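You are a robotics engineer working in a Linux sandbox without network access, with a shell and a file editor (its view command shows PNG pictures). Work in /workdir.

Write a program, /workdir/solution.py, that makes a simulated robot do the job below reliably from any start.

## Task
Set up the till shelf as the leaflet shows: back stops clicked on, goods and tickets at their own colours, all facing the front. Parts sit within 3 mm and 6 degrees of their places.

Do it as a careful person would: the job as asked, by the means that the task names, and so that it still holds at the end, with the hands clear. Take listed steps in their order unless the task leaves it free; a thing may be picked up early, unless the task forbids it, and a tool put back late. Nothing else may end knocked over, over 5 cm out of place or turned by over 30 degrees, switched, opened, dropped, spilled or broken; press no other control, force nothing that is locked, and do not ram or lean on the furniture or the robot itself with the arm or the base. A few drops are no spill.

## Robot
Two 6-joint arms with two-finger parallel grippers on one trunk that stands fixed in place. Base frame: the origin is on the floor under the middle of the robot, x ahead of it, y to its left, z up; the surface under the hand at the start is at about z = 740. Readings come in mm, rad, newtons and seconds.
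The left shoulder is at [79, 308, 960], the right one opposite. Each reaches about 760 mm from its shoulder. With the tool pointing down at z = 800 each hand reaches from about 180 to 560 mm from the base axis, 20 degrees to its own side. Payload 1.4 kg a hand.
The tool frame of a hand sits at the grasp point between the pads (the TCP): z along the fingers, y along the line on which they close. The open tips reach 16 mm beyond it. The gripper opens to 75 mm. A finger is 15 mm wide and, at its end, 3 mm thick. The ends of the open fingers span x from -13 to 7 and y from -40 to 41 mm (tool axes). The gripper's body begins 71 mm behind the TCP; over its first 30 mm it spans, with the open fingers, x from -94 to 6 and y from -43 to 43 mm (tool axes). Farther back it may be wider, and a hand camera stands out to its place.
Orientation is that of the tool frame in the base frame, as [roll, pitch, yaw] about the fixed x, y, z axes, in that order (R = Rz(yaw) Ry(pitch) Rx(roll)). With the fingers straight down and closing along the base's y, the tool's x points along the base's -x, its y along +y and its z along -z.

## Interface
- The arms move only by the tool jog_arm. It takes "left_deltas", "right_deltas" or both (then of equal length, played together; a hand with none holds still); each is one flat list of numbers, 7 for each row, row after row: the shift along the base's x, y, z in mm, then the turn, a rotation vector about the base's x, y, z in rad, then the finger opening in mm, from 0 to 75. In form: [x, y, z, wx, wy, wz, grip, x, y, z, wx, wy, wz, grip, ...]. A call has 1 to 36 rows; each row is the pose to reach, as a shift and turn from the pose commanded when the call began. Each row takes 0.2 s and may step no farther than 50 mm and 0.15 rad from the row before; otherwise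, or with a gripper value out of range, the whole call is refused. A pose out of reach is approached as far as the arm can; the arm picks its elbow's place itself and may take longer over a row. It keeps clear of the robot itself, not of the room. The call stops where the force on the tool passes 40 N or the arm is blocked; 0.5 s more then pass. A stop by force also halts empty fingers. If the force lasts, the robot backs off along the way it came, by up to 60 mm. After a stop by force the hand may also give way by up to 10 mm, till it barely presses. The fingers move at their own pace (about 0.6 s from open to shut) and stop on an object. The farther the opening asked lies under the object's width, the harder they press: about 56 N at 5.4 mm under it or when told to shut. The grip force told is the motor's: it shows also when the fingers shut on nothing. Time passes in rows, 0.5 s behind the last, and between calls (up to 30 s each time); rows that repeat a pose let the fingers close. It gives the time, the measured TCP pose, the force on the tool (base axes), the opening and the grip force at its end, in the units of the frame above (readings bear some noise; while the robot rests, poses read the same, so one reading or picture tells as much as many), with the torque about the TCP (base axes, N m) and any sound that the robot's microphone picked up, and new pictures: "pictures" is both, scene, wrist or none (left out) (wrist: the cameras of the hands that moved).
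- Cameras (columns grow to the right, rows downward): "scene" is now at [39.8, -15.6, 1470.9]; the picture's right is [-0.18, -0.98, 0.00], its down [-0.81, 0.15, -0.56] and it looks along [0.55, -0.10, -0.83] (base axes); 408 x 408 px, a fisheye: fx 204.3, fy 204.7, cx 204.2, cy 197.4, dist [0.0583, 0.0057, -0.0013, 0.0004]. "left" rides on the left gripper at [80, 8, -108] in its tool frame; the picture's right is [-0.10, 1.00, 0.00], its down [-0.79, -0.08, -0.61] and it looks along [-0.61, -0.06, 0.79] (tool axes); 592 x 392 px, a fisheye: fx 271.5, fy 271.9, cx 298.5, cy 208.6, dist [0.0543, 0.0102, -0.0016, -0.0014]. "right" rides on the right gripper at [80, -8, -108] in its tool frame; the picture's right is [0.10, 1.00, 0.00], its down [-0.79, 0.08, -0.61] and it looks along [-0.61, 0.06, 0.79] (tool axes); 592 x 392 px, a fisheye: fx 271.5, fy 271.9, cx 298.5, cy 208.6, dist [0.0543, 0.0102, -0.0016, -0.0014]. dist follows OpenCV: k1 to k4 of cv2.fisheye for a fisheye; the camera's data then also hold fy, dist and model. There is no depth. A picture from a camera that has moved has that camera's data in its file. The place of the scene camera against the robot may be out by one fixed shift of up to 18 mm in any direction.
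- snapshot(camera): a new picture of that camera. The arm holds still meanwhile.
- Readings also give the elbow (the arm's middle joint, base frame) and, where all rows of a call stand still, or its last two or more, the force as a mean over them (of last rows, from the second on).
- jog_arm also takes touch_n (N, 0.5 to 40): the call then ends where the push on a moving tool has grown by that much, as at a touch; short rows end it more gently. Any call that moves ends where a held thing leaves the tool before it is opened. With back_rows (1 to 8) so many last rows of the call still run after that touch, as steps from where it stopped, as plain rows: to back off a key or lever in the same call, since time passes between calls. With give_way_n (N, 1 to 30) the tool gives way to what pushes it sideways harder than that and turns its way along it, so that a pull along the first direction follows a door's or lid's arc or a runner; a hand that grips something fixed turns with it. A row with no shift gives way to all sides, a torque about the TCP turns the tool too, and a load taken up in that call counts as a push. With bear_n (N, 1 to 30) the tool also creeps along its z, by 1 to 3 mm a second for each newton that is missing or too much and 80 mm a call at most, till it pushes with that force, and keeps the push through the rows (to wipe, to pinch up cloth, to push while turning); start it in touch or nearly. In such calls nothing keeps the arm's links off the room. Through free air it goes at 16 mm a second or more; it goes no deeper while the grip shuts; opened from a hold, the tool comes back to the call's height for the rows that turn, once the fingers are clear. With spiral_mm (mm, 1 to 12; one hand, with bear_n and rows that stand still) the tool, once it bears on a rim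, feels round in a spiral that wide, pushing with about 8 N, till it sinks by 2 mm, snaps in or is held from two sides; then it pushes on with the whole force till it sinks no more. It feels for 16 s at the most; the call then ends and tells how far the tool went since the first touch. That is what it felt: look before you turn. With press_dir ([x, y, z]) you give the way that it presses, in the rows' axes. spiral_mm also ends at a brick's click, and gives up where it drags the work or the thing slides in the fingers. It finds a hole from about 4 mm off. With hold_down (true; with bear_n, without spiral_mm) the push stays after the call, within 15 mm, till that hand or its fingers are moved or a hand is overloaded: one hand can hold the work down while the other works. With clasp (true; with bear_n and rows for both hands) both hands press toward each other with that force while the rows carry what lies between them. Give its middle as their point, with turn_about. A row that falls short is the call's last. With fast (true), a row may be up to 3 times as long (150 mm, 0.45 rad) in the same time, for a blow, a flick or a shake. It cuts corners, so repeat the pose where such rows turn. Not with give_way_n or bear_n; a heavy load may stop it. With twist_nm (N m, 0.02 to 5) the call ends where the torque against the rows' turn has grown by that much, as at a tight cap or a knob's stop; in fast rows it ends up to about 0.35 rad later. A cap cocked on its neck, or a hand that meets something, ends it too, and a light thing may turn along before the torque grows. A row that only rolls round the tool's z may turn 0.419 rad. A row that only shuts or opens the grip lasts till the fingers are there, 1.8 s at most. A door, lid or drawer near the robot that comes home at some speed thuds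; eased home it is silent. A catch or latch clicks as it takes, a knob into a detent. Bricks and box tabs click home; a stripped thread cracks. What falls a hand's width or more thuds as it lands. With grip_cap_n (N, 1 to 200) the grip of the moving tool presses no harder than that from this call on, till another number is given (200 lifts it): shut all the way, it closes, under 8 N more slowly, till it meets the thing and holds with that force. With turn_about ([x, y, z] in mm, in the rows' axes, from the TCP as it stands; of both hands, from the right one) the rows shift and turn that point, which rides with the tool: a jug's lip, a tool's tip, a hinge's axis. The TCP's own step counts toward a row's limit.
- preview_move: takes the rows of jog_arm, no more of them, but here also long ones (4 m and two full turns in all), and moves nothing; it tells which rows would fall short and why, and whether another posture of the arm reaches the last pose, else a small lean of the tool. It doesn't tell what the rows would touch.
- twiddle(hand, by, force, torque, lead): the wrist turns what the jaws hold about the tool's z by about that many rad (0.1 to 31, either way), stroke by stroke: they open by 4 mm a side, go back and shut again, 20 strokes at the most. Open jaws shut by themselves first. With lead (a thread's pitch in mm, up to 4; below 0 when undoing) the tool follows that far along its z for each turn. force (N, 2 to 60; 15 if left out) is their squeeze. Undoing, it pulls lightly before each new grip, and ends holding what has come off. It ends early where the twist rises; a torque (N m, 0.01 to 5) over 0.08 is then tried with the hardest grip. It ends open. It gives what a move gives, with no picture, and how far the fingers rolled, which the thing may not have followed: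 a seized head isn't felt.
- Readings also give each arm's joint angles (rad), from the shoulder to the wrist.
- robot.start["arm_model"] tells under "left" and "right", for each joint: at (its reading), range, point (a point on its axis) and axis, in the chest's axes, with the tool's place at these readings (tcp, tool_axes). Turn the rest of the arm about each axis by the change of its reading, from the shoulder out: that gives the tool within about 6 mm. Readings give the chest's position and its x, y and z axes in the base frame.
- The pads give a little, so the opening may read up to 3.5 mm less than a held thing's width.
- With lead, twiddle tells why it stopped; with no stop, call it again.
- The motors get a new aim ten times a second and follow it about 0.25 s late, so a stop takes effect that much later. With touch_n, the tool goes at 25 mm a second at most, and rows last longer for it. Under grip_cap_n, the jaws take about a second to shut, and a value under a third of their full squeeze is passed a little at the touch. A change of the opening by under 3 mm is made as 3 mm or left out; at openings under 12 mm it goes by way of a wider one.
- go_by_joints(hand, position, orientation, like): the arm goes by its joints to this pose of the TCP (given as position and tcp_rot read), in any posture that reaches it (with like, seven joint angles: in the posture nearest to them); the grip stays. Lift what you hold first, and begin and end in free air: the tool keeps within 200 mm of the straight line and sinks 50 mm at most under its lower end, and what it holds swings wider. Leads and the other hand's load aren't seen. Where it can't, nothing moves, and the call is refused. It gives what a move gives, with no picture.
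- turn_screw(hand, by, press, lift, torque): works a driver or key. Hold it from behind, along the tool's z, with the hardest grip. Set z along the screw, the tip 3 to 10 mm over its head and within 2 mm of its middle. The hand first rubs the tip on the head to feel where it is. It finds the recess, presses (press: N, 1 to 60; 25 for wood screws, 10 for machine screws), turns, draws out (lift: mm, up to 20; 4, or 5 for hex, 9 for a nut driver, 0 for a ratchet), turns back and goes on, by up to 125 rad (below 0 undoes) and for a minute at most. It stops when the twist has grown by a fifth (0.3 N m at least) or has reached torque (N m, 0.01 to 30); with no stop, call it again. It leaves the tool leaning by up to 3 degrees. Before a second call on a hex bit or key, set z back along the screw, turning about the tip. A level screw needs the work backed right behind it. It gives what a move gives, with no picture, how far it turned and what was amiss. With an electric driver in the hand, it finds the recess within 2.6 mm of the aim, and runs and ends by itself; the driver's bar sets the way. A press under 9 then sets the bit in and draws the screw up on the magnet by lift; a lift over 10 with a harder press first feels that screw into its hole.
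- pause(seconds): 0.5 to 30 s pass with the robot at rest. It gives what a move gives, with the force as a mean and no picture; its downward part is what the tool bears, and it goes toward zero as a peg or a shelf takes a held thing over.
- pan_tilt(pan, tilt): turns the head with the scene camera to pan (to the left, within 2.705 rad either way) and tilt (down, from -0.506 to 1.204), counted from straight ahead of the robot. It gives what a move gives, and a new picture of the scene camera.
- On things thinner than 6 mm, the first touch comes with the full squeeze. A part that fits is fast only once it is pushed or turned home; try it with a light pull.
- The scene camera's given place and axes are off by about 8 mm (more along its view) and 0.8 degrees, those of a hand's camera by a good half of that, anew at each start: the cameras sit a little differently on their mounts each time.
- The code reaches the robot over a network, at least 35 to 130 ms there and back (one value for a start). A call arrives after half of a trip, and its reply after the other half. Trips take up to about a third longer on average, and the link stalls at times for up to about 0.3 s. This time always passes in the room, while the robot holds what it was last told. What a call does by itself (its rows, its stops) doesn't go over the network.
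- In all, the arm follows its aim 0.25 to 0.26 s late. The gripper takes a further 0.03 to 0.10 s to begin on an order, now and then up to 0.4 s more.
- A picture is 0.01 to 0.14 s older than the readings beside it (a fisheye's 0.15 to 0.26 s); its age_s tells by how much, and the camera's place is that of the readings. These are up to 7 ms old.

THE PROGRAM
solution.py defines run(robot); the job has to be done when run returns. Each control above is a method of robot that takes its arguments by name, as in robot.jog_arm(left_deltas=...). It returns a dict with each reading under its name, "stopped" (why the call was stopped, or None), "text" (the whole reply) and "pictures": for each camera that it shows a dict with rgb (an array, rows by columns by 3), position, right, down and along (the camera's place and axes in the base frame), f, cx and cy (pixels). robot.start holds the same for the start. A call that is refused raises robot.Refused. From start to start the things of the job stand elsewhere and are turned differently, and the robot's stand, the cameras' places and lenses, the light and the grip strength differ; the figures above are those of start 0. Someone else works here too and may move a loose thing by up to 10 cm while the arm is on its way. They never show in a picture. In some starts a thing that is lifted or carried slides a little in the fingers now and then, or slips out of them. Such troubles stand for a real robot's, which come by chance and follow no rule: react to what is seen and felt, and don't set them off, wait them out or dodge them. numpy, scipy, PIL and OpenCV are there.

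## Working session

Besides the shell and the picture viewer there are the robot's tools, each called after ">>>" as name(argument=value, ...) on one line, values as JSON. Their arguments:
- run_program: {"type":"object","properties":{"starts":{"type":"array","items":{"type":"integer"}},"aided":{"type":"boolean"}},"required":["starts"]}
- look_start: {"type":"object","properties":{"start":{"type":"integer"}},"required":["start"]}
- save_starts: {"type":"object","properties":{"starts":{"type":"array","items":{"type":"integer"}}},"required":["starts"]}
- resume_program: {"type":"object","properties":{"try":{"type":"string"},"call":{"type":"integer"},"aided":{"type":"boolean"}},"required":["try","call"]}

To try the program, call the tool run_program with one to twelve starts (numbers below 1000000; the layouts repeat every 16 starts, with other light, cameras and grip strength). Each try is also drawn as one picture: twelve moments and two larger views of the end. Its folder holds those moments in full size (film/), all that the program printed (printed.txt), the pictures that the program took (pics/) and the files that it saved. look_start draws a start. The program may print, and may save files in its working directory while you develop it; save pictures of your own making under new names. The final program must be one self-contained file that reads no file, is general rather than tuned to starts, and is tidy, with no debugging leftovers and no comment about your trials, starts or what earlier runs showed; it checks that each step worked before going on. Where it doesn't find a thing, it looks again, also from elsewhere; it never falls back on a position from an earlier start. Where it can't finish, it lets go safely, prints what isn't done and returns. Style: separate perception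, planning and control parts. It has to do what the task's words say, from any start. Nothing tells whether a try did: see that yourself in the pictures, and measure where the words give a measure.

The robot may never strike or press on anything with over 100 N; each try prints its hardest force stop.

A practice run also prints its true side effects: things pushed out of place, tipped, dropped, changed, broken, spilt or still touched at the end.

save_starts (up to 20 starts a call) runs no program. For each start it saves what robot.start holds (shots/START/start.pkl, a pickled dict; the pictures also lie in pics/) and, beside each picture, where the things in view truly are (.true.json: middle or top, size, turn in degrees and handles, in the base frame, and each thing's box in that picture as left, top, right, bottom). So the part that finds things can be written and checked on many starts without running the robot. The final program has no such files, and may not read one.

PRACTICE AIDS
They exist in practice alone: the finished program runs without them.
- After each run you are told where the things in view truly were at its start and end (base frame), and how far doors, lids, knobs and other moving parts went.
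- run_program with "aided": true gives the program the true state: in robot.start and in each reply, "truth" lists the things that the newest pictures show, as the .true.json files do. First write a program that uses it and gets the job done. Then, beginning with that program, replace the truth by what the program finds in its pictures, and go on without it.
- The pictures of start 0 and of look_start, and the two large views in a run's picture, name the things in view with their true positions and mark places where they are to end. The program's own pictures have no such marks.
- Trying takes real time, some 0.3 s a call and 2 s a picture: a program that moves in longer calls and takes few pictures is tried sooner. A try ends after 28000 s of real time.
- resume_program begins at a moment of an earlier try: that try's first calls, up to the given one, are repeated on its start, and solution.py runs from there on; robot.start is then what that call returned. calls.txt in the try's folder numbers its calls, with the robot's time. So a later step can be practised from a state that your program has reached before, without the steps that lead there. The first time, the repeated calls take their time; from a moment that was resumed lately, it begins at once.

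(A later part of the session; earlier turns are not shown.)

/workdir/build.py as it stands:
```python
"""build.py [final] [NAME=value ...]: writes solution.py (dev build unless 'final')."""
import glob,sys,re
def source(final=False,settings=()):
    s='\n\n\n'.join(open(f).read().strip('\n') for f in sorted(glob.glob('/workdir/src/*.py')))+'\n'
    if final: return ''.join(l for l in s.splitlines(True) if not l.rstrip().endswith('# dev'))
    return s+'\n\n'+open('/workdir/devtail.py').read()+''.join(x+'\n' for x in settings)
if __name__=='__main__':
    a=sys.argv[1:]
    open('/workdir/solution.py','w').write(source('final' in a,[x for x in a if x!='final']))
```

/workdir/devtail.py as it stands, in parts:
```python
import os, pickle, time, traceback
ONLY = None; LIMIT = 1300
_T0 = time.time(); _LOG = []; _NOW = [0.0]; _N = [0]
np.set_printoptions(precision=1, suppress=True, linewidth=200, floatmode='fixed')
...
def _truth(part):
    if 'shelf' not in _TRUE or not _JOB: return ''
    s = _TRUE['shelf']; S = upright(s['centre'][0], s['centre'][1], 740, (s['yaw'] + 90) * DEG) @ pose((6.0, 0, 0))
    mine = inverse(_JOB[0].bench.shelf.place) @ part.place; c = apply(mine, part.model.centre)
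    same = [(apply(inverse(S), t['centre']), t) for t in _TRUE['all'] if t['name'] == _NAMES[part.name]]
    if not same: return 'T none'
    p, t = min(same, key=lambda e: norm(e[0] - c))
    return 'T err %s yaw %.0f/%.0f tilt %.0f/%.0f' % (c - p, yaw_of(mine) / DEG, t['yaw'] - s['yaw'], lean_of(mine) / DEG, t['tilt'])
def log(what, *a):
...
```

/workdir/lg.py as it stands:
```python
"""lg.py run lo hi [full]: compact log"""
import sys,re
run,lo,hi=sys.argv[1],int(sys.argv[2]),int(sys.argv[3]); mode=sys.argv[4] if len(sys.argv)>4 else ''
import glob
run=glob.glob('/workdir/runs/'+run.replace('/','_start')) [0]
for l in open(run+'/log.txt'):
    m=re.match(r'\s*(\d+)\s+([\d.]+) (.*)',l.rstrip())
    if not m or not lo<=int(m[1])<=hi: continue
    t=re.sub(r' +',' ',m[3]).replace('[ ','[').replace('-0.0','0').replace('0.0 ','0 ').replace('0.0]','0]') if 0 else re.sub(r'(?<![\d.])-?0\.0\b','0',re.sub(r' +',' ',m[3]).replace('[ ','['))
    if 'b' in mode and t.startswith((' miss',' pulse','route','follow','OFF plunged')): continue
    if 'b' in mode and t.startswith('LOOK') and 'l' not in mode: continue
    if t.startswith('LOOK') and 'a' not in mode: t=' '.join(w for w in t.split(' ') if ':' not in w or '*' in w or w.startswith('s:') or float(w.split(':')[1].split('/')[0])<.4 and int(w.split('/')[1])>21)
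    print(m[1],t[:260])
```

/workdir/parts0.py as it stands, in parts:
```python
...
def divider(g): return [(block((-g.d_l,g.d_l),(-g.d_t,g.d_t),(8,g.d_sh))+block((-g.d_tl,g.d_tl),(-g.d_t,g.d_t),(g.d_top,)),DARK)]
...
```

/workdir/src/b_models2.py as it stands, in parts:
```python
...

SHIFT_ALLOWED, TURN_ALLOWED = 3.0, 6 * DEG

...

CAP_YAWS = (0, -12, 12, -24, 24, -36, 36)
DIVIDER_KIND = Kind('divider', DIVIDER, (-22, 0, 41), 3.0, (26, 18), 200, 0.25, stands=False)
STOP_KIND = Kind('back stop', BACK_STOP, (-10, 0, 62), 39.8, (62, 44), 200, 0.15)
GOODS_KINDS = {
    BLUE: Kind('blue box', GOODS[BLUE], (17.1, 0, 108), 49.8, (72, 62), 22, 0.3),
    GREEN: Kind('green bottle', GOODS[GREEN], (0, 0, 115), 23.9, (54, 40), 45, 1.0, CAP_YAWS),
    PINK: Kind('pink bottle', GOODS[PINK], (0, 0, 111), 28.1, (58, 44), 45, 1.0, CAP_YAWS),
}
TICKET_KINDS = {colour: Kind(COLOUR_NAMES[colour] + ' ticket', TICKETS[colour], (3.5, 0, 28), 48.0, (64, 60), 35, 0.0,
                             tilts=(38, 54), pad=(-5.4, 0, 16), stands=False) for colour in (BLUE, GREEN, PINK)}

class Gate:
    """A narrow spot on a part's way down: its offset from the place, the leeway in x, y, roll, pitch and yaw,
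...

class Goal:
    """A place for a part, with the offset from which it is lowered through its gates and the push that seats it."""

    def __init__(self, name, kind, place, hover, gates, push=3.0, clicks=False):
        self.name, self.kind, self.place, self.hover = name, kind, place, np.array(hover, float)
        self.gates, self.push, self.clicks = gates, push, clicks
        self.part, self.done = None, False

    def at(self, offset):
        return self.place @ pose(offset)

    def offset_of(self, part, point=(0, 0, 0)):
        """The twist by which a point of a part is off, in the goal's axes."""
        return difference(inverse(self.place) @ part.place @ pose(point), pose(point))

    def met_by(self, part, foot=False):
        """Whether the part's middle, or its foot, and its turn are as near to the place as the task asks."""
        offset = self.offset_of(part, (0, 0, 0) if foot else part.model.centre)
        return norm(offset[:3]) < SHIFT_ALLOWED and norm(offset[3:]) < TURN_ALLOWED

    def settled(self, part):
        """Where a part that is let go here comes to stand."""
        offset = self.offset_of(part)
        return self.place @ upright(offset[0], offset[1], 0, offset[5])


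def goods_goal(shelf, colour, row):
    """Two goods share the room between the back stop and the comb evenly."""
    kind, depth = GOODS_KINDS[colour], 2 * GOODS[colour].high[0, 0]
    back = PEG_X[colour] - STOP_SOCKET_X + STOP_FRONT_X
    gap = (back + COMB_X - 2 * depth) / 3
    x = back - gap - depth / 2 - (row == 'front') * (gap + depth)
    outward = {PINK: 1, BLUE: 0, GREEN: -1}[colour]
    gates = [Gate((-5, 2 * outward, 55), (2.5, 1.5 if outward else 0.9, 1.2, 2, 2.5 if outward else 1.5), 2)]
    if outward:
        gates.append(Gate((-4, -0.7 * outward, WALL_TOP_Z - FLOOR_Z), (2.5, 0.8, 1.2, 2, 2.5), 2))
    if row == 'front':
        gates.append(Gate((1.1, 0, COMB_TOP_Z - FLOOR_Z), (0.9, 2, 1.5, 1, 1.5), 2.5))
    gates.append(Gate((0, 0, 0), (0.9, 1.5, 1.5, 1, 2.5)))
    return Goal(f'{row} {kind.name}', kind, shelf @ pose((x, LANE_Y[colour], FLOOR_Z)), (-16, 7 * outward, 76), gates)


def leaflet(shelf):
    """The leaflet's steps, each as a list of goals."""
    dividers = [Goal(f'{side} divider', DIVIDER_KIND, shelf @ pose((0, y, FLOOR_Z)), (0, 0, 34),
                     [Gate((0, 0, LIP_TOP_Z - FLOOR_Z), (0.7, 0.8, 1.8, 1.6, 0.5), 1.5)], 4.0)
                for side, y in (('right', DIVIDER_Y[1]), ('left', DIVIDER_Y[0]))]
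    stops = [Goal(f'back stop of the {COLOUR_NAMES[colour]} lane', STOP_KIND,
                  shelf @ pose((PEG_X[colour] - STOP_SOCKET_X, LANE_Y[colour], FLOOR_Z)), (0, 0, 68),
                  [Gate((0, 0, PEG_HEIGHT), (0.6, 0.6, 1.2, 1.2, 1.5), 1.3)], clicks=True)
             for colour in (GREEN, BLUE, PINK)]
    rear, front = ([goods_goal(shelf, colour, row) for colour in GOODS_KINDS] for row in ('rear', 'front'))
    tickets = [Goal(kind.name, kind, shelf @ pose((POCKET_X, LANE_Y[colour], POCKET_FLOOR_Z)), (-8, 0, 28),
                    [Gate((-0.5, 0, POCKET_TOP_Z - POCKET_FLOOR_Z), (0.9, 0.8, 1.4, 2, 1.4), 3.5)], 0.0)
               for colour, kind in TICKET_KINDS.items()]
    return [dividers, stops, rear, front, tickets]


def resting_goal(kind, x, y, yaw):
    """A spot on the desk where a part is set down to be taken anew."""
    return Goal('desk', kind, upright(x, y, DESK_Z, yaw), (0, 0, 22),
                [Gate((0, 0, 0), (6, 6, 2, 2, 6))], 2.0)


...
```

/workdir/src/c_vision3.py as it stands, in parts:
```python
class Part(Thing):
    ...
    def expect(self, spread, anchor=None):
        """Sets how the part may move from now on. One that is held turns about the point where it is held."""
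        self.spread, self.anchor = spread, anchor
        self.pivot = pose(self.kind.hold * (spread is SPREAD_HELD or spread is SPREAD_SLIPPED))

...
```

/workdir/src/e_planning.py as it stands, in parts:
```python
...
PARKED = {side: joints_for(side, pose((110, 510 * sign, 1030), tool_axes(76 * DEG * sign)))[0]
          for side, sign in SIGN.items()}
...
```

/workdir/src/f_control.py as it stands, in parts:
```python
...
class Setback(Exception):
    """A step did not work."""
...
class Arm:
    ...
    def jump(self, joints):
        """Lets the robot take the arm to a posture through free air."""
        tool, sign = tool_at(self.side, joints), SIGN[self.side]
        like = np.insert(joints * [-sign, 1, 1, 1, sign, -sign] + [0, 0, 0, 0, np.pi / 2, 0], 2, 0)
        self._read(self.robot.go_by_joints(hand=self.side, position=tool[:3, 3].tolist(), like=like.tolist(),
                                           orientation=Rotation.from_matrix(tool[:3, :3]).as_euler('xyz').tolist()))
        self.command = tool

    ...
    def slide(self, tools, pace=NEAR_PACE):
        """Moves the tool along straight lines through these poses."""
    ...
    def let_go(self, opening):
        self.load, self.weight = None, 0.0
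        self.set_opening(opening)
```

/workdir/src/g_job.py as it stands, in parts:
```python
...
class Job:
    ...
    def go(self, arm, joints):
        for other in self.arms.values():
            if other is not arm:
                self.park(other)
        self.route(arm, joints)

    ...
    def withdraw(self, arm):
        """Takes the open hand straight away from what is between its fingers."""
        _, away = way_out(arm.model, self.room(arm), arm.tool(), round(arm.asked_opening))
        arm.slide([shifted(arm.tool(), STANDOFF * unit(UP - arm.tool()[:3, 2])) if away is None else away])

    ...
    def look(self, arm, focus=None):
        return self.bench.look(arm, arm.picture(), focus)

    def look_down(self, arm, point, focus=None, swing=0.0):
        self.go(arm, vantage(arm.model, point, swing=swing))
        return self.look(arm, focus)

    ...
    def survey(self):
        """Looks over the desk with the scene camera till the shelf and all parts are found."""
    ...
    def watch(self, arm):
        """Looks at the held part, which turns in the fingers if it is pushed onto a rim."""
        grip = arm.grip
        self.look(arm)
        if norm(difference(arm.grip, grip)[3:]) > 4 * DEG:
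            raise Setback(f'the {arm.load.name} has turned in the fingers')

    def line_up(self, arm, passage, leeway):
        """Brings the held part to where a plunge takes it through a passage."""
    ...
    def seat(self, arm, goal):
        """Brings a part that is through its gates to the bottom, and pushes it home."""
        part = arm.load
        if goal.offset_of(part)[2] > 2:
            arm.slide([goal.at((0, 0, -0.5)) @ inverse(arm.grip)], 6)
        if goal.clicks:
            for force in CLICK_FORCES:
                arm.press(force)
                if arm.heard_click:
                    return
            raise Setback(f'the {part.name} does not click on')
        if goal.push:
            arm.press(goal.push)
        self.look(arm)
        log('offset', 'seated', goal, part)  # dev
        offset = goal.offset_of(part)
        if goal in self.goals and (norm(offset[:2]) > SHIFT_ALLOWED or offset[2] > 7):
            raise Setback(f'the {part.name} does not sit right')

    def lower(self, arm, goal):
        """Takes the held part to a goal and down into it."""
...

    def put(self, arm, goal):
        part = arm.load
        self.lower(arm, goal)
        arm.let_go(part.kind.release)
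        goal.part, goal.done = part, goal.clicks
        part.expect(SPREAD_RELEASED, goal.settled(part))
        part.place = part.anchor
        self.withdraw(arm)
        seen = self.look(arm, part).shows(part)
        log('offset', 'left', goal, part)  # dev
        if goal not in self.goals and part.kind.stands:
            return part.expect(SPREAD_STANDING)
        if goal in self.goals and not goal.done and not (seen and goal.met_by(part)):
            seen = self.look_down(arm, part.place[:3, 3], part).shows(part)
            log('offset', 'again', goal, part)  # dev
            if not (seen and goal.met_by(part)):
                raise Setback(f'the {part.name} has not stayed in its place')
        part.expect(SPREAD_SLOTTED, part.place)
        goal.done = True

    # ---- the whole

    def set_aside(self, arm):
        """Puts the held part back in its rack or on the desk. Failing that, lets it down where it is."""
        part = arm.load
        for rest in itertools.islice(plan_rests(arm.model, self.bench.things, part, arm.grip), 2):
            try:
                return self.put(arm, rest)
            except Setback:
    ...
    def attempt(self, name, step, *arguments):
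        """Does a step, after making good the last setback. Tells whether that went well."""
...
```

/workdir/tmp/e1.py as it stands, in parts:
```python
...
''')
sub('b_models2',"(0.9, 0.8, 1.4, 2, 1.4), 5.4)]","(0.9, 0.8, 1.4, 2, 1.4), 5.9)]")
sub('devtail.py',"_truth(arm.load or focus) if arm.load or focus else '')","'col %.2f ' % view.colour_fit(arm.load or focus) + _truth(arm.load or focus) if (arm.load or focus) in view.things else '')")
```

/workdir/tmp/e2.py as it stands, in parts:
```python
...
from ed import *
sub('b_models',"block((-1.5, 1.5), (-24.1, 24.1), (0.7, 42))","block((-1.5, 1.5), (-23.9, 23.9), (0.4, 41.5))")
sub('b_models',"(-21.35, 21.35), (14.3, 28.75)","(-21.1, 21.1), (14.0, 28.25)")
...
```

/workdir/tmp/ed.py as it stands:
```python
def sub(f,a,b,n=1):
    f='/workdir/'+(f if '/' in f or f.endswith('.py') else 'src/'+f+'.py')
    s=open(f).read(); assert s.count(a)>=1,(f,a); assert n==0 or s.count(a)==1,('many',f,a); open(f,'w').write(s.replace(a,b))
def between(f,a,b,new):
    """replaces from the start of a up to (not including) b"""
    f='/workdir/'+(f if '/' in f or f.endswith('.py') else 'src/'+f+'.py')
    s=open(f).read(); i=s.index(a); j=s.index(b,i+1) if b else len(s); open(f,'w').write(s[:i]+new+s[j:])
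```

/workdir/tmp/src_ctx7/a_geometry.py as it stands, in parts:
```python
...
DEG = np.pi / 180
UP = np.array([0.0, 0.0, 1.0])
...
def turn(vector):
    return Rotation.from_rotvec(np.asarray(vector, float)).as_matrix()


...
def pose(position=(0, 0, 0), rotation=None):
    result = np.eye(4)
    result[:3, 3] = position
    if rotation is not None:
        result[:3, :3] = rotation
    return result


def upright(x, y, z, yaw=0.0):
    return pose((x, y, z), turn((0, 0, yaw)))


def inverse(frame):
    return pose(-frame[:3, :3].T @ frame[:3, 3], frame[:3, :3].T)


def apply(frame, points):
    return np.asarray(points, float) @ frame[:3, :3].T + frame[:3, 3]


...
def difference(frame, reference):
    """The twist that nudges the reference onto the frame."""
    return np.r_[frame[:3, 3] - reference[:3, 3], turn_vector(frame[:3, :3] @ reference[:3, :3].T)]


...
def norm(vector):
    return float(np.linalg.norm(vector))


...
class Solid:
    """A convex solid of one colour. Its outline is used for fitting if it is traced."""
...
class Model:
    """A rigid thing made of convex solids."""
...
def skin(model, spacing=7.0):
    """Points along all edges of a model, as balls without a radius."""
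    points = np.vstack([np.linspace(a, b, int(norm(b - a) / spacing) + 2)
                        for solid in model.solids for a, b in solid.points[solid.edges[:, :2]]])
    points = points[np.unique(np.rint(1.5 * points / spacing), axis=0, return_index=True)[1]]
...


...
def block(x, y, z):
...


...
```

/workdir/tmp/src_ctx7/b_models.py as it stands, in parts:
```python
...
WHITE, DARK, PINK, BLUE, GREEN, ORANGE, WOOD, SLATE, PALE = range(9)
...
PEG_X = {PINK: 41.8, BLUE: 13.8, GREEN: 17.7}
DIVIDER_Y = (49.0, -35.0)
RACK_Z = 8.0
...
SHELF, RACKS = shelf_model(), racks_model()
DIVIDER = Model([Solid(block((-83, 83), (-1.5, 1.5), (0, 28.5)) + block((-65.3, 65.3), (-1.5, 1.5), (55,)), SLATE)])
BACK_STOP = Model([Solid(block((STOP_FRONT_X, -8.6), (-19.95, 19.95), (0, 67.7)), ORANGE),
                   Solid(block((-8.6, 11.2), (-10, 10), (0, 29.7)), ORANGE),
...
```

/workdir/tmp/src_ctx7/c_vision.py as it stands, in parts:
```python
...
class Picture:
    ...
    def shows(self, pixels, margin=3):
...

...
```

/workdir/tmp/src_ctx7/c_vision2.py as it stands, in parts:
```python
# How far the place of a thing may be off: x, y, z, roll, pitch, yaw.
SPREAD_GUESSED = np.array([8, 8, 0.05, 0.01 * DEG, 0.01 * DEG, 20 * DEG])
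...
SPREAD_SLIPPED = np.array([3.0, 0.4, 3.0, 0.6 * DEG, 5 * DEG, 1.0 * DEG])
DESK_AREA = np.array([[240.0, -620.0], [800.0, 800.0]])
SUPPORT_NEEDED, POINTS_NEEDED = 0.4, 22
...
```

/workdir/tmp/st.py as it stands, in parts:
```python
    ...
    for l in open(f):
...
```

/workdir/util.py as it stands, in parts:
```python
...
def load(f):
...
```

```bash
cd /workdir; ls runs/024_start41 | head -20; ls runs/024_start41/pics | head -5; tail -3 runs/024_start41/calls.txt | cut -c1-200; for s in 32 37 41; do echo == $s; grep -E "RETRY|SETBACK|!!|SOUGHT|OFF (left|again)" runs/024_start$s/log.txt | sed -E 's/ +/ /g' | cut -c1-150; done
```

```text
calls.txt
film
film.png
log.pkl
log.txt
pics
printed.txt
solution.py
000_left.json
000_left.png
000_right.json
000_right.png
000_scene.json
436 614.0 s jog_arm
437 614.1 s snapshot
438 619.3 s jog_arm
== 32
 40 49.3 OFF left right divider [ 0.1 -0.6 -0.0] [ 1.5 0.3 -0.2] T err [ 0.3 -0.3 0.3] yaw -0/0 tilt 1/2
 67 79.1 OFF left left divider [-0.3 -0.8 0.0] [ 2.4 0.4 -0.2] T err [-0.1 0.1 0.3] yaw -0/0 tilt 2/4
 85 104.7 OFF left desk [ 0.5 1.6 -0.5] [-0.2 -0.0 -0.3] T err [ 0.6 0.4 -0.6] yaw -0/0 tilt 0/0
 102 137.1 !! ['heard: snap']
 105 140.1 OFF left back stop of the green lane [0.5 0.0 0.1] [-0.1 -0.3 -0.2] T err [ 0.7 0.1 -0.2] yaw -0/0 tilt 0/0
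 124 172.2 !! ['heard: snap']
 127 175.1 OFF left back stop of the blue lane [ 0.4 -0.0 -0.0] [ 0.0 -0.7 -0.5] T err [ 0.3 -0.0 -0.4] yaw -1/0 tilt 1/0
 148 204.3 !! ['heard: snap']
 151 207.2 OFF left back stop of the pink lane [ 0.4 -0.3 -0.4] [-0.2 -0.2 -0.5] T err [-0.4 -0.3 -0.7] yaw -1/0 tilt 0/0
 212 290.0 OFF left rear blue box [-1.2 1.3 0.9] [-0.1 -0.6 0.3] T err [-1.1 0.4 0.5] yaw 0/0 tilt 1/0
 242 329.1 OFF left rear green bottle [ 0.3 -0.5 0.0] [-0.2 -0.3 -1.3] T err [ 0.6 0.8 -0.9] yaw -1/-1 tilt 0/0
 273 369.0 OFF left rear pink bottle [ 0.1 0.8 -0.8] [-0.1 0.4 0.1] T err [ 0.2 0.8 -1.2] yaw 0/0 tilt 0/0
 302 407.1 OFF left front blue box [-0.5 0.4 2.4] [-0.1 -0.8 -1.2] T err [-0.8 0.4 1.9] yaw -1/-1 tilt 1/0
 342 456.6 OFF left front green bottle [ 0.7 0.2 -0.1] [-0.2 -0.3 -0.8] T err [ 0.7 0.6 -1.0] yaw -1/-1 tilt 0/0
 344 460.5 SOUGHT pink bottle [-0.1 -0.1 0.2] [ 0.0 -0.0 -55.0] support 0.64 -> 0.88
 382 509.6 OFF left front pink bottle [-0.6 0.3 0.1] [ 0.2 0.1 -2.0] T err [-0.2 0.0 -0.3] yaw -2/-1 tilt 0/0
 404 544.2 OFF left blue ticket [-0.1 0.2 0.5] [-0.0 0.1 -0.5] T err [-0.4 0.2 0.5] yaw -0/0 tilt 0/0
 425 574.6 OFF left green ticket [-0.7 0.6 -0.2] [ 0.2 -1.9 -0.4] T err [ 0.2 0.6 -0.3] yaw -0/0 tilt 2/6
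 444 603.4 OFF left pink ticket [-0.4 0.0 0.5] [ 0.3 0.3 -0.1] T err [-0.6 -0.2 0.5] yaw -0/0 tilt 0/0
== 37
 32 39.4 OFF left right divider [-0.2 1.2 -0.1] [-2.7 0.1 0.0] T err [-0.1 1.5 0.1] yaw 0/0 tilt 3/5
 51 62.9 OFF left left divider [ 0.5 -0.7 -0.3] [-2.9 0.4 -0.2] T err [-0.3 -0.3 -0.0] yaw -0/0 tilt 3/2
 69 92.6 !! ['heard: snap']
 72 95.5 OFF left back stop of the green lane [ 0.7 -0.2 -0.4] [-0.4 -0.3 -0.5] T err [-0.2 0.1 -0.8] yaw -0/0 tilt 1/0
 89 124.2 !! ['heard: snap']
 92 127.2 OFF left back stop of the blue lane [-0.1 -0.1 0.5] [-0.1 -0.3 0.2] T err [-0.8 -0.0 0.1] yaw 0/1 tilt 0/0
 109 148.9 OFF left desk [ 0.5 2.4 -0.6] [-0.0 1.4 0.3] T err [ 0.4 -0.2 -0.8] yaw 0/0 tilt 1/0
 134 180.6 !! ['heard: snap']
 137 184.0 OFF left back stop of the pink lane [-0.0 -0.3 0.0] [-0.0 -0.5 -0.8] T err [-0.9 -0.4 -0.3] yaw -1/0 tilt 0/0
 198 274.0 RETRY the blue box does not go in
 209 287.8 SOUGHT blue box [-0.0 -0.0 0.0] [-0.0 -0.0 -0.1] support 0.94 -> 0.95
 227 313.0 SOUGHT blue box [-0.0 -0.0 0.0] [ 0.0 0.0 -0.0] support 0.94 -> 0.93
 248 336.7 RETRY the blue box does not go in
 255 344.7 SOUGHT blue box [-0.0 -0.0 0.0] [-0.0 0.0 0.0] support 0.94 -> 0.94
 265 357.8 SOUGHT blue box [-0.1 0.0 0.0] [0.0 0.1 0.0] support 0.94 -> 0.94
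 269 365.0 SOUGHT blue box [-0.1 0.0 0.0] [0.0 0.1 0.1] support 0.92 -> 0.92
 291 386.8 RETRY the blue box does not go in
 292 388.9 SETBACK the blue box does not go in
 303 401.8 OFF left desk [0.6 6.4 0.6] [-0.4 -0.8 1.2] T err [-0.2 0.5 0.4] yaw 1/1 tilt 1/0
 358 480.6 RETRY the blue box does not go in
 377 503.9 SOUGHT blue box [-0.1 0.1 -0.0] [0.1 0.1 0.1] support 0.93 -> 0.93
 404 537.0 RETRY the blue box does not go in
 420 557.0 SOUGHT blue box [-0.0 -0.0 0.0] [-0.0 0.0 -0.1] support 0.93 -> 0.92
 436 576.0 OFF left rear blue box [-1.1 0.4 1.2] [-0.4 -0.8 0.2] T err [-1.2 -0.1 0.7] yaw 0/0 tilt 1/0
 462 610.2 OFF left rear green bottle [ 0.3 0.0 -0.1] [-0.2 -0.3 0.2] T err [-0.4 0.3 -1.0] yaw 0/0 tilt 0/0
 494 651.8 OFF left rear pink bottle [ 1.3 0.2 -0.4] [ 0.1 0.4 -0.3] T err [ 0.4 0.0 -0.8] yaw -0/0 tilt 0/0
 548 717.4 OFF left front blue box [-0.6 -1.7 2.1] [-0.1 -0.9 0.1] T err [-2.1 0.4 1.6] yaw 0/0 tilt 1/0
 550 720.2 OFF again front blue box [ 0.2 -1.5 1.8] [ 0.3 -0.9 0.4] T err [-1.2 0.2 1.3] yaw 0/0 tilt 1/0
 609 790.4 OFF left front green bottle [ 0.2 -0.6 0.1] [-0.1 -0.4 0.5] T err [ 0.1 0.7 -0.8] yaw 1/0 tilt 0/0
 668 861.6 OFF left front pink bottle [ 1.0 -0.6 -1.5] [-0.1 -0.2 -0.2] T err [ 1.1 -0.5 -1.9] yaw -0/-1 tilt 0/0
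 687 888.5 OFF left blue ticket [-0.9 -0.2 -0.1] [ 0.0 -1.6 -0.1] T err [-0.8 0.8 -0.1] yaw -0/0 tilt 2/4
 705 917.3 OFF left green ticket [-0.0 0.3 0.3] [-0.0 0.3 -0.0] T err [-0.2 0.5 0.2] yaw -0/0 tilt 0/0
 734 958.4 OFF left pink ticket [-0.4 0.4 -0.2] [-0.0 0.3 -0.1] T err [-0.6 0.3 -0.2] yaw -0/0 tilt 0/0
== 41
 33 43.1 OFF left right divider [-0.4 -0.4 -0.2] [-0.6 0.3 -0.0] T err [-0.2 -0.1 0.1] yaw -0/0 tilt 1/0
 63 78.3 OFF left left divider [-1.0 -0.9 -0.1] [-0.8 0.5 -0.2] T err [-0.7 -0.5 0.2] yaw -0/0 tilt 1/0
 80 102.8 OFF left desk [-0.6 2.8 -1.0] [-0.2 -0.2 -0.0] T err [ 0.3 0.3 -1.1] yaw -0/0 tilt 0/0
 100 138.6 !! ['heard: snap']
 103 141.6 OFF left back stop of the green lane [ 0.5 -0.2 0.1] [-0.3 -0.5 0.3] T err [ 0.5 0.1 -0.2] yaw 0/1 tilt 1/0
 125 176.9 !! ['heard: snap']
 128 181.0 OFF left back stop of the blue lane [ 0.5 0.0 -0.2] [ 0.0 1.0 -0.4] T err [ 1.5 -0.0 -0.6] yaw -0/-1 tilt 1/0
 147 209.4 !! ['heard: snap']
 150 212.4 OFF left back stop of the pink lane [ 0.1 -0.4 -0.2] [-0.4 -0.7 -0.9] T err [-0.9 -0.3 -0.5] yaw -1/0 tilt 1/0
 200 286.4 OFF left rear blue box [-1.5 0.2 1.0] [-0.2 -0.5 -1.0] T err [-2.3 0.4 0.6] yaw -1/-1 tilt 1/0
 236 335.4 OFF left rear green bottle [0.2 1.2 0.0] [-0.4 -0.3 -0.0] T err [ 0.4 0.7 -0.9] yaw -0/0 tilt 0/0
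 263 371.6 OFF left rear pink bottle [ 1.2 1.9 -1.0] [-0.2 0.8 0.2] T err [ 1.7 1.0 -1.4] yaw 0/0 tilt 1/0
 265 375.0 OFF again rear pink bottle [ 1.8 1.9 -0.7] [ 0.1 -0.1 0.2] T err [ 1.3 0.7 -1.1] yaw 0/0 tilt 0/0
 267 379.0 SOUGHT green bottle [ 0.3 1.4 -0.0] [ 0.0 -0.0 49.2] support 0.13 -> 0.80
 299 421.2 OFF left front blue box [-0.6 0.5 2.4] [-0.3 -0.5 0.1] T err [-0.7 0.8 1.9] yaw 0/0 tilt 1/0
 338 469.7 OFF left front green bottle [0.1 0.2 0.1] [-0.2 -0.3 -0.9] T err [ 0.1 0.5 -0.8] yaw -1/-1 tilt 0/0
 376 519.3 OFF left front pink bottle [-0.1 1.1 -0.4] [ 0.2 0.3 -2.1] T err [ 0.6 0.7 -0.8] yaw -2/-1 tilt 0/0
 395 550.9 OFF left blue ticket [-0.5 0.1 1.1] [ 0.1 1.1 -0.8] T err [-1.4 0.0 1.0] yaw -1/0 tilt 1/2
 417 583.8 OFF left green ticket [-1.8 0.5 0.3] [ 0.0 -1.4 -0.2] T err [-0.7 0.6 0.2] yaw -0/0 tilt 1/6
 437 614.0 OFF left pink ticket [-1.7 0.7 1.0] [ 0.5 0.2 -0.5] T err [-2.0 0.4 1.0] yaw -1/0 tilt 1/1
```

```bash
cd /workdir && python - <<'E'
import pickle
for s in (32,41,37):
    L=pickle.load(open(f'runs/024_start{s}/log.pkl','rb'))
    T=[e for e in L if e[0]=='truth' and e[2]]
    if s==32: print([t for t in T[-1][2] if 'ticket' in t['name']][0])
    for name in ('green price ticket','blue price ticket','pink price ticket'):
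        out=[]
        for _,n,tr in T:
            for t in tr:
                if t['name']==name and t['centre'][0]<452 and abs(t['centre'][1]-(300 if s==37 else -50))<110:
                    r=(t['centre'],t['tilt'])
                    if not out or out[-1][1:]!=r: out.append((n,)+r)
        print(s,name,out)
E
python lg.py 024/32 408 426
```

```text
{'name': 'pink price ticket', 'centre': [448.0, 27.0, 769.0], 'size': [48.0, 3.0, 42.0], 'yaw': -90.0, 'tilt': 0, 'foot_top_z': [748.0, 790.0]}
32 green price ticket [(413, [439.0, -122.0, 791.0], 1), (416, [449.0, -121.0, 788.0], 1), (418, [449.0, -122.0, 788.0], 1), (420, [447.0, -120.0, 771.0], 0), (422, [448.0, -120.0, 769.0], 0), (425, [446.0, -120.0, 769.0], 6)]
32 blue price ticket [(391, [439.0, -44.0, 793.0], 0), (394, [451.0, -43.0, 786.0], 1), (397, [449.0, -45.0, 786.0], 1), (399, [448.0, -43.0, 772.0], 1), (401, [448.0, -43.0, 769.0], 0)]
32 pink price ticket [(433, [440.0, 30.0, 795.0], 0), (435, [449.0, 26.0, 787.0], 1), (437, [450.0, 25.0, 788.0], 1), (439, [447.0, 27.0, 772.0], 1), (441, [448.0, 27.0, 769.0], 0)]
41 green price ticket [(404, [438.0, -123.0, 793.0], 0), (410, [449.0, -122.0, 786.0], 0), (412, [448.0, -120.0, 771.0], 1), (414, [448.0, -120.0, 769.0], 2), (417, [446.0, -120.0, 769.0], 6), (430, [446.0, -120.0, 769.0], 7), (432, [446.0, -120.0, 769.0], 6)]
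41 blue price ticket [(385, [441.0, -44.0, 792.0], 1), (388, [449.0, -45.0, 786.0], 1), (390, [447.0, -43.0, 773.0], 1), (392, [447.0, -43.0, 769.0], 1), (395, [449.0, -43.0, 769.0], 2), (410, [448.0, -43.0, 769.0], 0)]
41 pink price ticket [(425, [439.0, 27.0, 796.0], 0), (430, [450.0, 25.0, 787.0], 2), (432, [447.0, 27.0, 771.0], 1), (434, [448.0, 27.0, 769.0], 1)]
37 green price ticket [(696, [389.0, 231.0, 798.0], 0), (698, [402.0, 229.0, 786.0], 1), (700, [398.0, 230.0, 773.0], 1), (702, [398.0, 230.0, 769.0], 0)]
37 blue price ticket [(676, [389.0, 308.0, 800.0], 0), (680, [402.0, 307.0, 787.0], 1), (682, [398.0, 307.0, 773.0], 1), (684, [398.0, 307.0, 773.0], 0), (687, [397.0, 306.0, 769.0], 4), (715, [397.0, 306.0, 769.0], 5), (722, [396.0, 306.0, 769.0], 5), (729, [396.0, 306.0, 769.0], 6)]
37 pink price ticket [(713, [389.0, 378.0, 798.0], 1), (715, [399.0, 379.0, 785.0], 1), (722, [399.0, 378.0, 785.0], 1), (729, [398.0, 377.0, 774.0], 1), (731, [398.0, 377.0, 769.0], 1), (734, [398.0, 377.0, 769.0], 0)]
408 LOOK l tool [-0.6 -0.8 0.1] [0 0.1 -0.1] s:0.61/70 gt*:0.97/124 col 0.91 T err [0.1 0.5 -0.2] yaw 0/0 tilt 0/0
408  miss [0.8 1.1 -0.3 0.1 -0.1 0.1]
409  pulse [5 0 0 -3 0 2] -> [9 0 0 0 -1 3]
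409  miss [0.5 -0.9 -0.3 0 -0.1 0]
410 grip 0 -> 47.2 N 31.0 None
411 follow l 3 rows, short [-2 3 -3 13 1 -1] [0 -1 -1 1 0 0] mm [-2.4 -0.2 -2.1] open 47.2
411 route left [[458, 239, 888], [395, -65, 888], [442, -116, 814]]
412 follow l 18 rows, short [1 -2 0 4 19 1] [1 1 -1 -1 -1 1] mm [2.4 3.2 1.4] open 47.2
413 LOOK l tool [2.6 2.0 -5.0] [0.5 -0.1 0] grip [-0.3 0 0.4] [0.1 0.3 0] s:0.83/255 gt*:0.89/139 col 0.96 T err [0.4 0.8 -0.2] yaw -1/0 tilt 1/1
413  miss [11.3 -2.1 -1.7 0.1 -0.4 0.4]
414  pulse [7 15 0 -33 15 0] -> [11 12 1 -39 17 1]
414  miss [-2.1 -1.2 -0.7 0.6 0.4 -0.3]
415  pulse [0 0 0 0 -12 15] -> [1 -1 -1 0 -14 18]
415  miss [-0.5 -0.2 -0.7 0.5 0.1 0.5]
416 LOOK l tool [0.5 0.8 0] [0.1 0 0.1] grip [-0.7 0 0] [0.1 1.4 0] s:0.87/275 gt*:0.95/140 col 0.96 T err [0.4 0.2 -0.1] yaw -1/0 tilt 1/1
416  miss [-0.3 -1.3 -0.7 0.4 -0.6 0.4]
417  pulse [0 0 0 0 -3 -8] -> [0 0 1 -1 -1 -13]
417  miss [-0.3 -0.3 -0.7 0.7 -0.6 0]
418 LOOK l tool [0 0 0] [0 -0.1 0] grip [-0.1 0 0] [0.1 0.1 -0.1] s:0.87/269 gt*:0.96/139 col 0.97 T err [0.4 0.6 0] yaw -0/0 tilt 2/1
418  miss [-0.3 -0.4 -0.7 0.7 -0.6 0]
418 OFF lined green ticket [1.3 -1.9 19.0] [-0.9 1.2 -0.1] T err [0.4 0.6 0] yaw -0/0 tilt 2/1
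419  pulse [0 28 0 0 0 0] -> [-1 33 3 -14 -2 0]
419 OFF plunged green ticket [-1.8 0.7 1.3] [0 2.1 -0.2]
420 LOOK l tool [0.4 -0.2 1.1] [-0.1 -0.1 0] grip [0.7 0 0] [-0.1 -1.3 0.1] s:0.85/267 gt*:0.98/108 col 0.92 T err [0.2 0.6 0.4] yaw -0/0 tilt 1/0
420 OFF seen green ticket [-0.7 0.4 2.5] [-0.2 0.7 0] T err [0.2 0.6 0.4] yaw -0/0 tilt 1/0
421 follow l 1 rows, short [-2 4 0 -3 4 3] [-1 1 1 -1 1 0] mm [-0.1 0 -1.5] open 47.2
422 LOOK l tool [0.2 0.3 -0.8] [0 0 0] grip [0.2 0 0] [0.1 -0.2 0] s:0.79/275 gt*:0.97/107 col 0.92 T err [0 0.4 0.2] yaw 0/0 tilt 0/0
422 OFF seated green ticket [0.4 0.2 0.2] [-0.1 0 0.2] T err [0 0.4 0.2] yaw 0/0 tilt 0/0
423 grip 60.0 -> 60.2 N 0.1 None
424 follow l 5 rows, short [-1 -4 2 1 6 -1] [-1 -1 1 1 1 -1] mm [0 0.6 1.7] open 60.2
425 LOOK l tool [-0.2 0.2 -0.2] [0.1 0.1 0] s:0.80/233 gt*:0.92/87 col 0.86 T err [0.2 0.6 -0.3] yaw -0/0 tilt 2/6
425 OFF left green ticket [-0.7 0.6 -0.2] [0.2 -1.9 -0.4] T err [0.2 0.6 -0.3] yaw -0/0 tilt 2/6
425 PLAN pink ticket [596.0 230.0 748.0] yaw 1 -> pink ticket [460.0 31.0] left tilt 38 yaw 0 cost 19.7
425 route left [[378, -64, 942], [559, 229, 942], [559, 229, 841]]
426 follow l 20 rows, short [-5 2 0 -7 2 -4] [1 1 1 -1 -1 1] mm [0.9 -2.5 -0.3] open 64.3
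```

```bash
cd /workdir && python tmp/st.py 024 2>&1 | cut -c1-170 | head -50; python lg.py 024/37 500 548 b | cut -c1-140
```

```text
back stop of the blue lane     32 n=  2 first [-0.2  0.2  0.2  0.0 -0.5]
back stop of the blue lane     37 n=  2 first [ 0.2  0.2 -0.9 -1.0  0.0]
back stop of the blue lane     41 n=  2 first [ 0.6  0.6 -1.0  1.0 -1.0]
back stop of the green lane    32 n=  2 first [ 0.9  0.0 -0.6  0.0 -0.5]
back stop of the green lane    37 n=  2 first [ 0.0  0.1 -0.3  0.0  0.0]
back stop of the green lane    41 n=  2 first [ 0.5  0.2 -0.9 -0.5  0.0]
back stop of the pink lane     32 n=  2 first [ 0.5  0.0 -0.8  0.0  0.5]
back stop of the pink lane     37 n=  2 first [ 1.2 -0.2 -1.8  0.0  0.0]
back stop of the pink lane     41 n=  2 first [-0.0 -0.1 -1.3  0.0  0.5]
blue ticket                    32 n=  3 first [-0.4  0.3  0.2  0.0  0.0]
blue ticket                    37 n=  3 first [-0.7 -0.1  0.4  0.0  0.0]
blue ticket                    41 n=  3 first [-0.7  0.0  0.3  0.0  0.0]
front blue box                 32 n=  7 first [ 0.0  0.3 -0.4  0.0 -0.5]
front blue box                 37 n=  7 first [-0.2  0.5 -0.3  0.0 -1.0]
front blue box                 41 n=  7 first [-0.3  0.6 -0.2  0.0 -0.5]
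front green bottle             32 n=  9 first [ 0.0  0.4 -0.6  0.0  0.0]
front green bottle             37 n=  9 first [-0.1  0.8 -0.5  0.0  0.0]
front green bottle             41 n=  9 first [ 0.2  1.0 -1.0  0.0  0.0]
front pink bottle              32 n=  9 first [ 0.4  0.2 -0.4  0.0  0.0]
front pink bottle              37 n=  9 first [-0.2  0.1 -0.8  1.0  0.0]
front pink bottle              41 n=  9 first [ 0.9  0.3 -0.9  0.0  0.0]
green ticket                   32 n=  3 first [0.2 0.6 0.2 0.0 1.0]
green ticket                   37 n=  3 first [-0.4  0.5 -0.1  0.0  0.0]
green ticket                   41 n=  3 first [-0.8  0.6  0.0  0.0  1.0]
left divider                   32 n=  3 first [-0.2  0.1 -0.4  0.0  0.0]
left divider                   37 n=  3 first [-0.5  0.1 -0.2  0.0  0.0]
left divider                   41 n=  3 first [ 0.0 -0.1 -0.1  0.0  0.0]
pink ticket                    32 n=  3 first [-0.7 -0.1  0.3  0.0  0.0]
pink ticket                    37 n=  3 first [-0.4  0.4 -0.2  0.0  0.0]
pink ticket                    41 n=  3 first [-0.6  0.6  0.4  0.0 -1.0]
rear blue box                  32 n= 19 first [ 0.4  0.8 -0.8  0.0  0.0]
rear blue box                  37 n=108 first [-0.3 -0.1 -0.3  0.0  0.0]
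rear blue box                  41 n=  8 first [-0.2  0.9 -0.6  0.0 -0.5]
rear green bottle              32 n=  7 first [ 0.4  0.5 -0.6  0.0  0.0]
rear green bottle              37 n=  7 first [-0.5  0.6 -0.6  0.0 -0.5]
rear green bottle              41 n=  7 first [ 0.2  1.1 -1.4  0.0  0.0]
rear pink bottle               32 n=  7 first [ 0.4  0.5 -0.5  0.0  0.0]
rear pink bottle               37 n=  7 first [0.1 0.2 0.2 0.0 0.0]
rear pink bottle               41 n=  7 first [ 0.4  0.9 -0.8  0.0  0.0]
right divider                  32 n=  3 first [ 0.0  0.1 -0.2  0.0  0.0]
right divider                  37 n=  3 first [0.1 0.4 0.2 0.0 0.0]
right divider                  41 n=  3 first [-0.5  0.0 -0.2  0.0  0.0]
506 OFF lined front blue box [-3.0 0.1 60.6] [-0.2 -0.4 0] T err [0.1 0.3 -0.9] yaw 0/0 tilt 0/0
508 OFF seen front blue box [-10.7 -0.1 41.7] [-0.3 2.7 0.1] T err [-0.5 0.2 -0.8] yaw 0/0 tilt 3/3
511 OFF lined front blue box [2.3 0.4 17.1] [-0.3 0.3 -0.1] T err [0 0.6 -0.4] yaw -0/0 tilt 0/1
513 OFF seen front blue box [-0.6 0.3 6.4] [-0.2 1.4 0.1] T err [-0.7 0.6 -0.1] yaw 0/0 tilt 1/2
541 OFF lined front blue box [0.5 0.1 5.3] [-0.3 1.3 -0.4] T err [-0.6 0.4 -0.2] yaw -0/0 tilt 1/2
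543 OFF seen front blue box [-0.4 0.1 1.2] [-0.3 1.9 -0.4] T err [0 0.5 -0.3] yaw -0/0 tilt 2/3
545 OFF seated front blue box [-0.4 0.2 1.2] [-0.3 1.9 -0.4] T err [0 0.5 -0.3] yaw -0/0 tilt 2/3
546 grip 62.0 -> 61.6 N 0.1 None
548 OFF left front blue box [-0.6 -1.7 2.1] [-0.1 -0.9 0.1] T err [-2.1 0.4 1.6] yaw 0/0 tilt 1/0
```

```bash
cd /workdir && python - <<'E'
import sys; sys.path.insert(0,'tmp')
from ed import *
between('c_vision2',"# How far the place of a thing","DESK_AREA","")
between('b_models2',"SHIFT_ALLOWED, TURN_ALLOWED","CAP_YAWS =",'''SHIFT_ALLOWED, TURN_ALLOWED = 2.6, 4.5 * DEG
# How far the place of a thing may be off: x, y, z, roll, pitch, yaw.
SPREAD_GUESSED = np.array([8, 8, 0.05, 0.01 * DEG, 0.01 * DEG, 20 * DEG])
SPREAD_STANDING = np.array([2.5, 2.5, 0.05, 0.01 * DEG, 0.01 * DEG, 4 * DEG])
SPREAD_RACKED = np.array([1.0, 1.0, 0.2, 1.0 * DEG, 0.8 * DEG, 0.7 * DEG])
SPREAD_SHELVED = np.array([1.3, 1.3, 0.1, 0.1 * DEG, 0.1 * DEG, 2 * DEG])
SPREAD_SLOTTED = np.array([0.8, 0.4, 0.1, 4 * DEG, 0.1 * DEG, 0.3 * DEG])
SPREAD_POCKETED = np.array([0.3, 0.5, 0.1, 0.3 * DEG, 4 * DEG, 0.7 * DEG])
SPREAD_ADRIFT = np.array([1.5, 1.5, 1.5, 1.5 * DEG, 2 * DEG, 2.5 * DEG])
SPREAD_HELD = np.array([0.9, 0.4, 0.8, 0.6 * DEG, 2.0 * DEG, 0.8 * DEG])
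SPREAD_SLIPPED = np.array([3.0, 0.4, 3.0, 0.6 * DEG, 5 * DEG, 1.0 * DEG])


class Kind:
    """A kind of part. The fingers close along its y, with a point of their pads at the point where it is held.
    The openings are those for taking it and for letting it go. In its place it has some play, and may lean."""

    def __init__(self, name, model, hold, width, openings, squeeze, weight, yaws=(0,), tilts=(10, 86),
                 pad=(0.7, 0, 8), play=SPREAD_SHELVED, lean=3.0):
        self.name, self.model, self.skin = name, model, skin(model)
        self.hold, self.pad = np.array(hold, float), np.array(pad, float)
        self.width, (self.opening, self.release), self.squeeze = width, openings, squeeze
        self.weight, self.yaws, self.tilts = weight, np.array(yaws) * DEG, np.arange(*tilts, 5) * DEG
        self.play, self.lean, self.stands = play, lean * DEG, play is SPREAD_SHELVED


''')
sub('b_models2',"200, 0.25, stands=False)","200, 0.25, play=SPREAD_SLOTTED, lean=8)")
sub('b_models2',"""(64, 60), 35, 0.0,
                             tilts=(38, 54), pad=(-5.4, 0, 16), stands=False) for colour in (BLUE, GREEN, PINK)}""",
"""(64, 66), 35, 0.0,
                             tilts=(38, 54), pad=(-5.4, 0, 16), play=SPREAD_POCKETED) for colour in (BLUE, GREEN, PINK)}""")
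between('b_models2',"class Goal:","def goods_goal",'''class Goal:
    """A place for a part, with the offset from which it is lowered through its gates, and the push and the roll
    with which it is seated."""

    def __init__(self, name, kind, place, hover, gates, push=3.0, roll=0.0, clicks=False):
        self.name, self.kind, self.place, self.hover = name, kind, place, np.array(hover, float)
        self.gates, self.push, self.clicks = gates, push, clicks
        self.seat = place @ pose((0, 0, -0.5 if push else 0.5), turn((roll, 0, 0)))
        self.part, self.done = None, False

    def at(self, offset):
        return self.place @ pose(offset)

    def offset_of(self, part):
        """The twist by which a part's foot is off, in the goal's axes."""
        return difference(inverse(self.place) @ part.place, pose())

    def met_by(self, part):
        offset = self.offset_of(part)
        return norm(offset[:3]) < SHIFT_ALLOWED and norm(offset[3:5]) < part.kind.lean and abs(offset[5]) < TURN_ALLOWED

    def settled(self, part):
        """Where a part that is let go here comes to rest."""
        offset = self.offset_of(part) * part.kind.stands
        return self.place @ upright(offset[0], offset[1], 0, offset[5])


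''')
sub('b_models2',"gates = [Gate((-5, 2 * outward, 55), (2.5, 1.5 if outward else 0.9, 1.2, 2, 2.5 if outward else 1.5), 2)]",
"leeway = (2.5, 1.5, 1.2, 2, 2.5) if outward else (2.5, 0.9, 1.2, 2, 1.5)\n    gates = [Gate((-5, 5 * outward, DIVIDER_HEIGHT), leeway, 2)]")
sub('b_models2',"(0.9, 1.5, 1.5, 1, 2.5)))","(0.9, 1.1, 1.5, 1, 2.5)))")
sub('b_models2','''    """The leaflet's steps, each as a list of goals."""''','''    """The leaflet's steps, each as a list of goals. The dividers have play in their slots, and are let go
    leaning outward so that they leave the middle lane open."""''')
sub('b_models2',"""(0.7, 0.8, 1.8, 1.6, 0.5), 1.5)], 4.0)
                for side, y in (('right', DIVIDER_Y[1]), ('left', DIVIDER_Y[0]))]""","""(0.7, 0.8, 1.8, 1.6, 0.5), 1.5)], 4.0, roll * DEG)
                for side, y, roll in (('right', DIVIDER_Y[1], 2.5), ('left', DIVIDER_Y[0], -2.5))]""")
sub('b_models',"DIVIDER_Y = (49.0, -35.0)","DIVIDER_Y, DIVIDER_HEIGHT = (49.0, -35.0), 55.0")
sub('b_models',"""DIVIDER = Model([Solid(block((-83, 83), (-1.5, 1.5), (0, 28.5)) + block((-65.3, 65.3), (-1.5, 1.5), (55,)), SLATE)])""",
"""DIVIDER = Model([Solid(block((-83, 83), (-1.5, 1.5), (0, 28.5))
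                       + block((-65.3, 65.3), (-1.5, 1.5), (DIVIDER_HEIGHT,)), SLATE)])""")
sub('c_vision3',"SPREAD_SLOTTED","SPREAD_RACKED",0)
sub('c_vision3',"SPREAD_RELEASED","SPREAD_ADRIFT",0)
sub('g_job',"""        if goal.offset_of(part)[2] > 2:
            arm.slide([goal.at((0, 0, -0.5)) @ inverse(arm.grip)], 6)""","""        if goal.offset_of(part)[2] > 2 or part.kind is DIVIDER_KIND:
            arm.slide([goal.seat @ inverse(arm.grip)], 6)""")
sub('g_job',"(norm(offset[:2]) > SHIFT_ALLOWED or offset[2] > 7)","(norm(offset[:2]) > 3 or offset[2] > 7)")
sub('g_job',"""                self.look(arm)
                for gate in goal.gates:""","""                self.look(arm)
                if goal in self.goals and goal.kind is GOODS_KINDS[BLUE]:
                    goal.gates[0].offset[1] = mouth(goal, [other.part for other in self.steps[0]])
                    log('mouth', goal.gates[0].offset, [_truth(other.part) for other in self.steps[0]])  # dev
                for gate in goal.gates:""")
between('g_job',"    def put(","    # ---- the whole",'''    def put(self, arm, goal):
        """Sets the held part into a goal, lets it go, and checks that it stays there."""
        part = arm.load
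        self.lower(arm, goal)
        arm.let_go(part.kind.release)
        goal.part, goal.done = part, goal.clicks
        part.place = goal.settled(part)
        part.expect(part.kind.play, part.place)
        if PEEK: self.look(arm, part); log('offset', 'peek', goal, part)  # dev
        self.withdraw(arm)
        seen = self.look(arm, part).shows(part)
        log('offset', 'left', goal, part)  # dev
        if goal not in self.goals:
            return part.expect(SPREAD_STANDING) if part.kind.stands else part.expect(SPREAD_RACKED, part.place)
        if not goal.done and not (seen and goal.met_by(part)):
            seen = self.look_down(arm, part.place[:3, 3], part).shows(part)
            log('offset', 'again', goal, part)  # dev
            if not (seen and goal.met_by(part)):
                raise Setback(f'the {part.name} has not stayed in its place')
        part.expect(part.kind.play, goal.settled(part))
        goal.done = True

''')
sub('b_models2',"def resting_goal(",'''def mouth(goal, dividers):
    """How far to the side of a goal the middle between the dividers' upper edges is."""
    return np.mean([apply(inverse(goal.place) @ divider.place, DIVIDER_HEIGHT * UP)[1] for divider in dividers])


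def resting_goal(''')
sub('devtail.py',"ONLY = None; LIMIT = 1300\n","ONLY = None; LIMIT = 1300; PEEK = False\n")
E
cat > exp13.py <<'E'
PEEK = True; LIMIT = 520
def _run(robot):
    job = Job(robot)
    for arm in job.arms.values():
        arm.jump(PARKED[arm.side]); arm.parked = True
    job.survey()
    for r in range(5):
        for goal in job.steps[-1]:
            goal.done = False
            goal.kind.release = (66, 60)[r % 2]
            job.attempt(goal.name, job.carry, goal)
E
python build.py "$(cat exp13.py)" && python -c "import solution"
```

```text
(no output)
```

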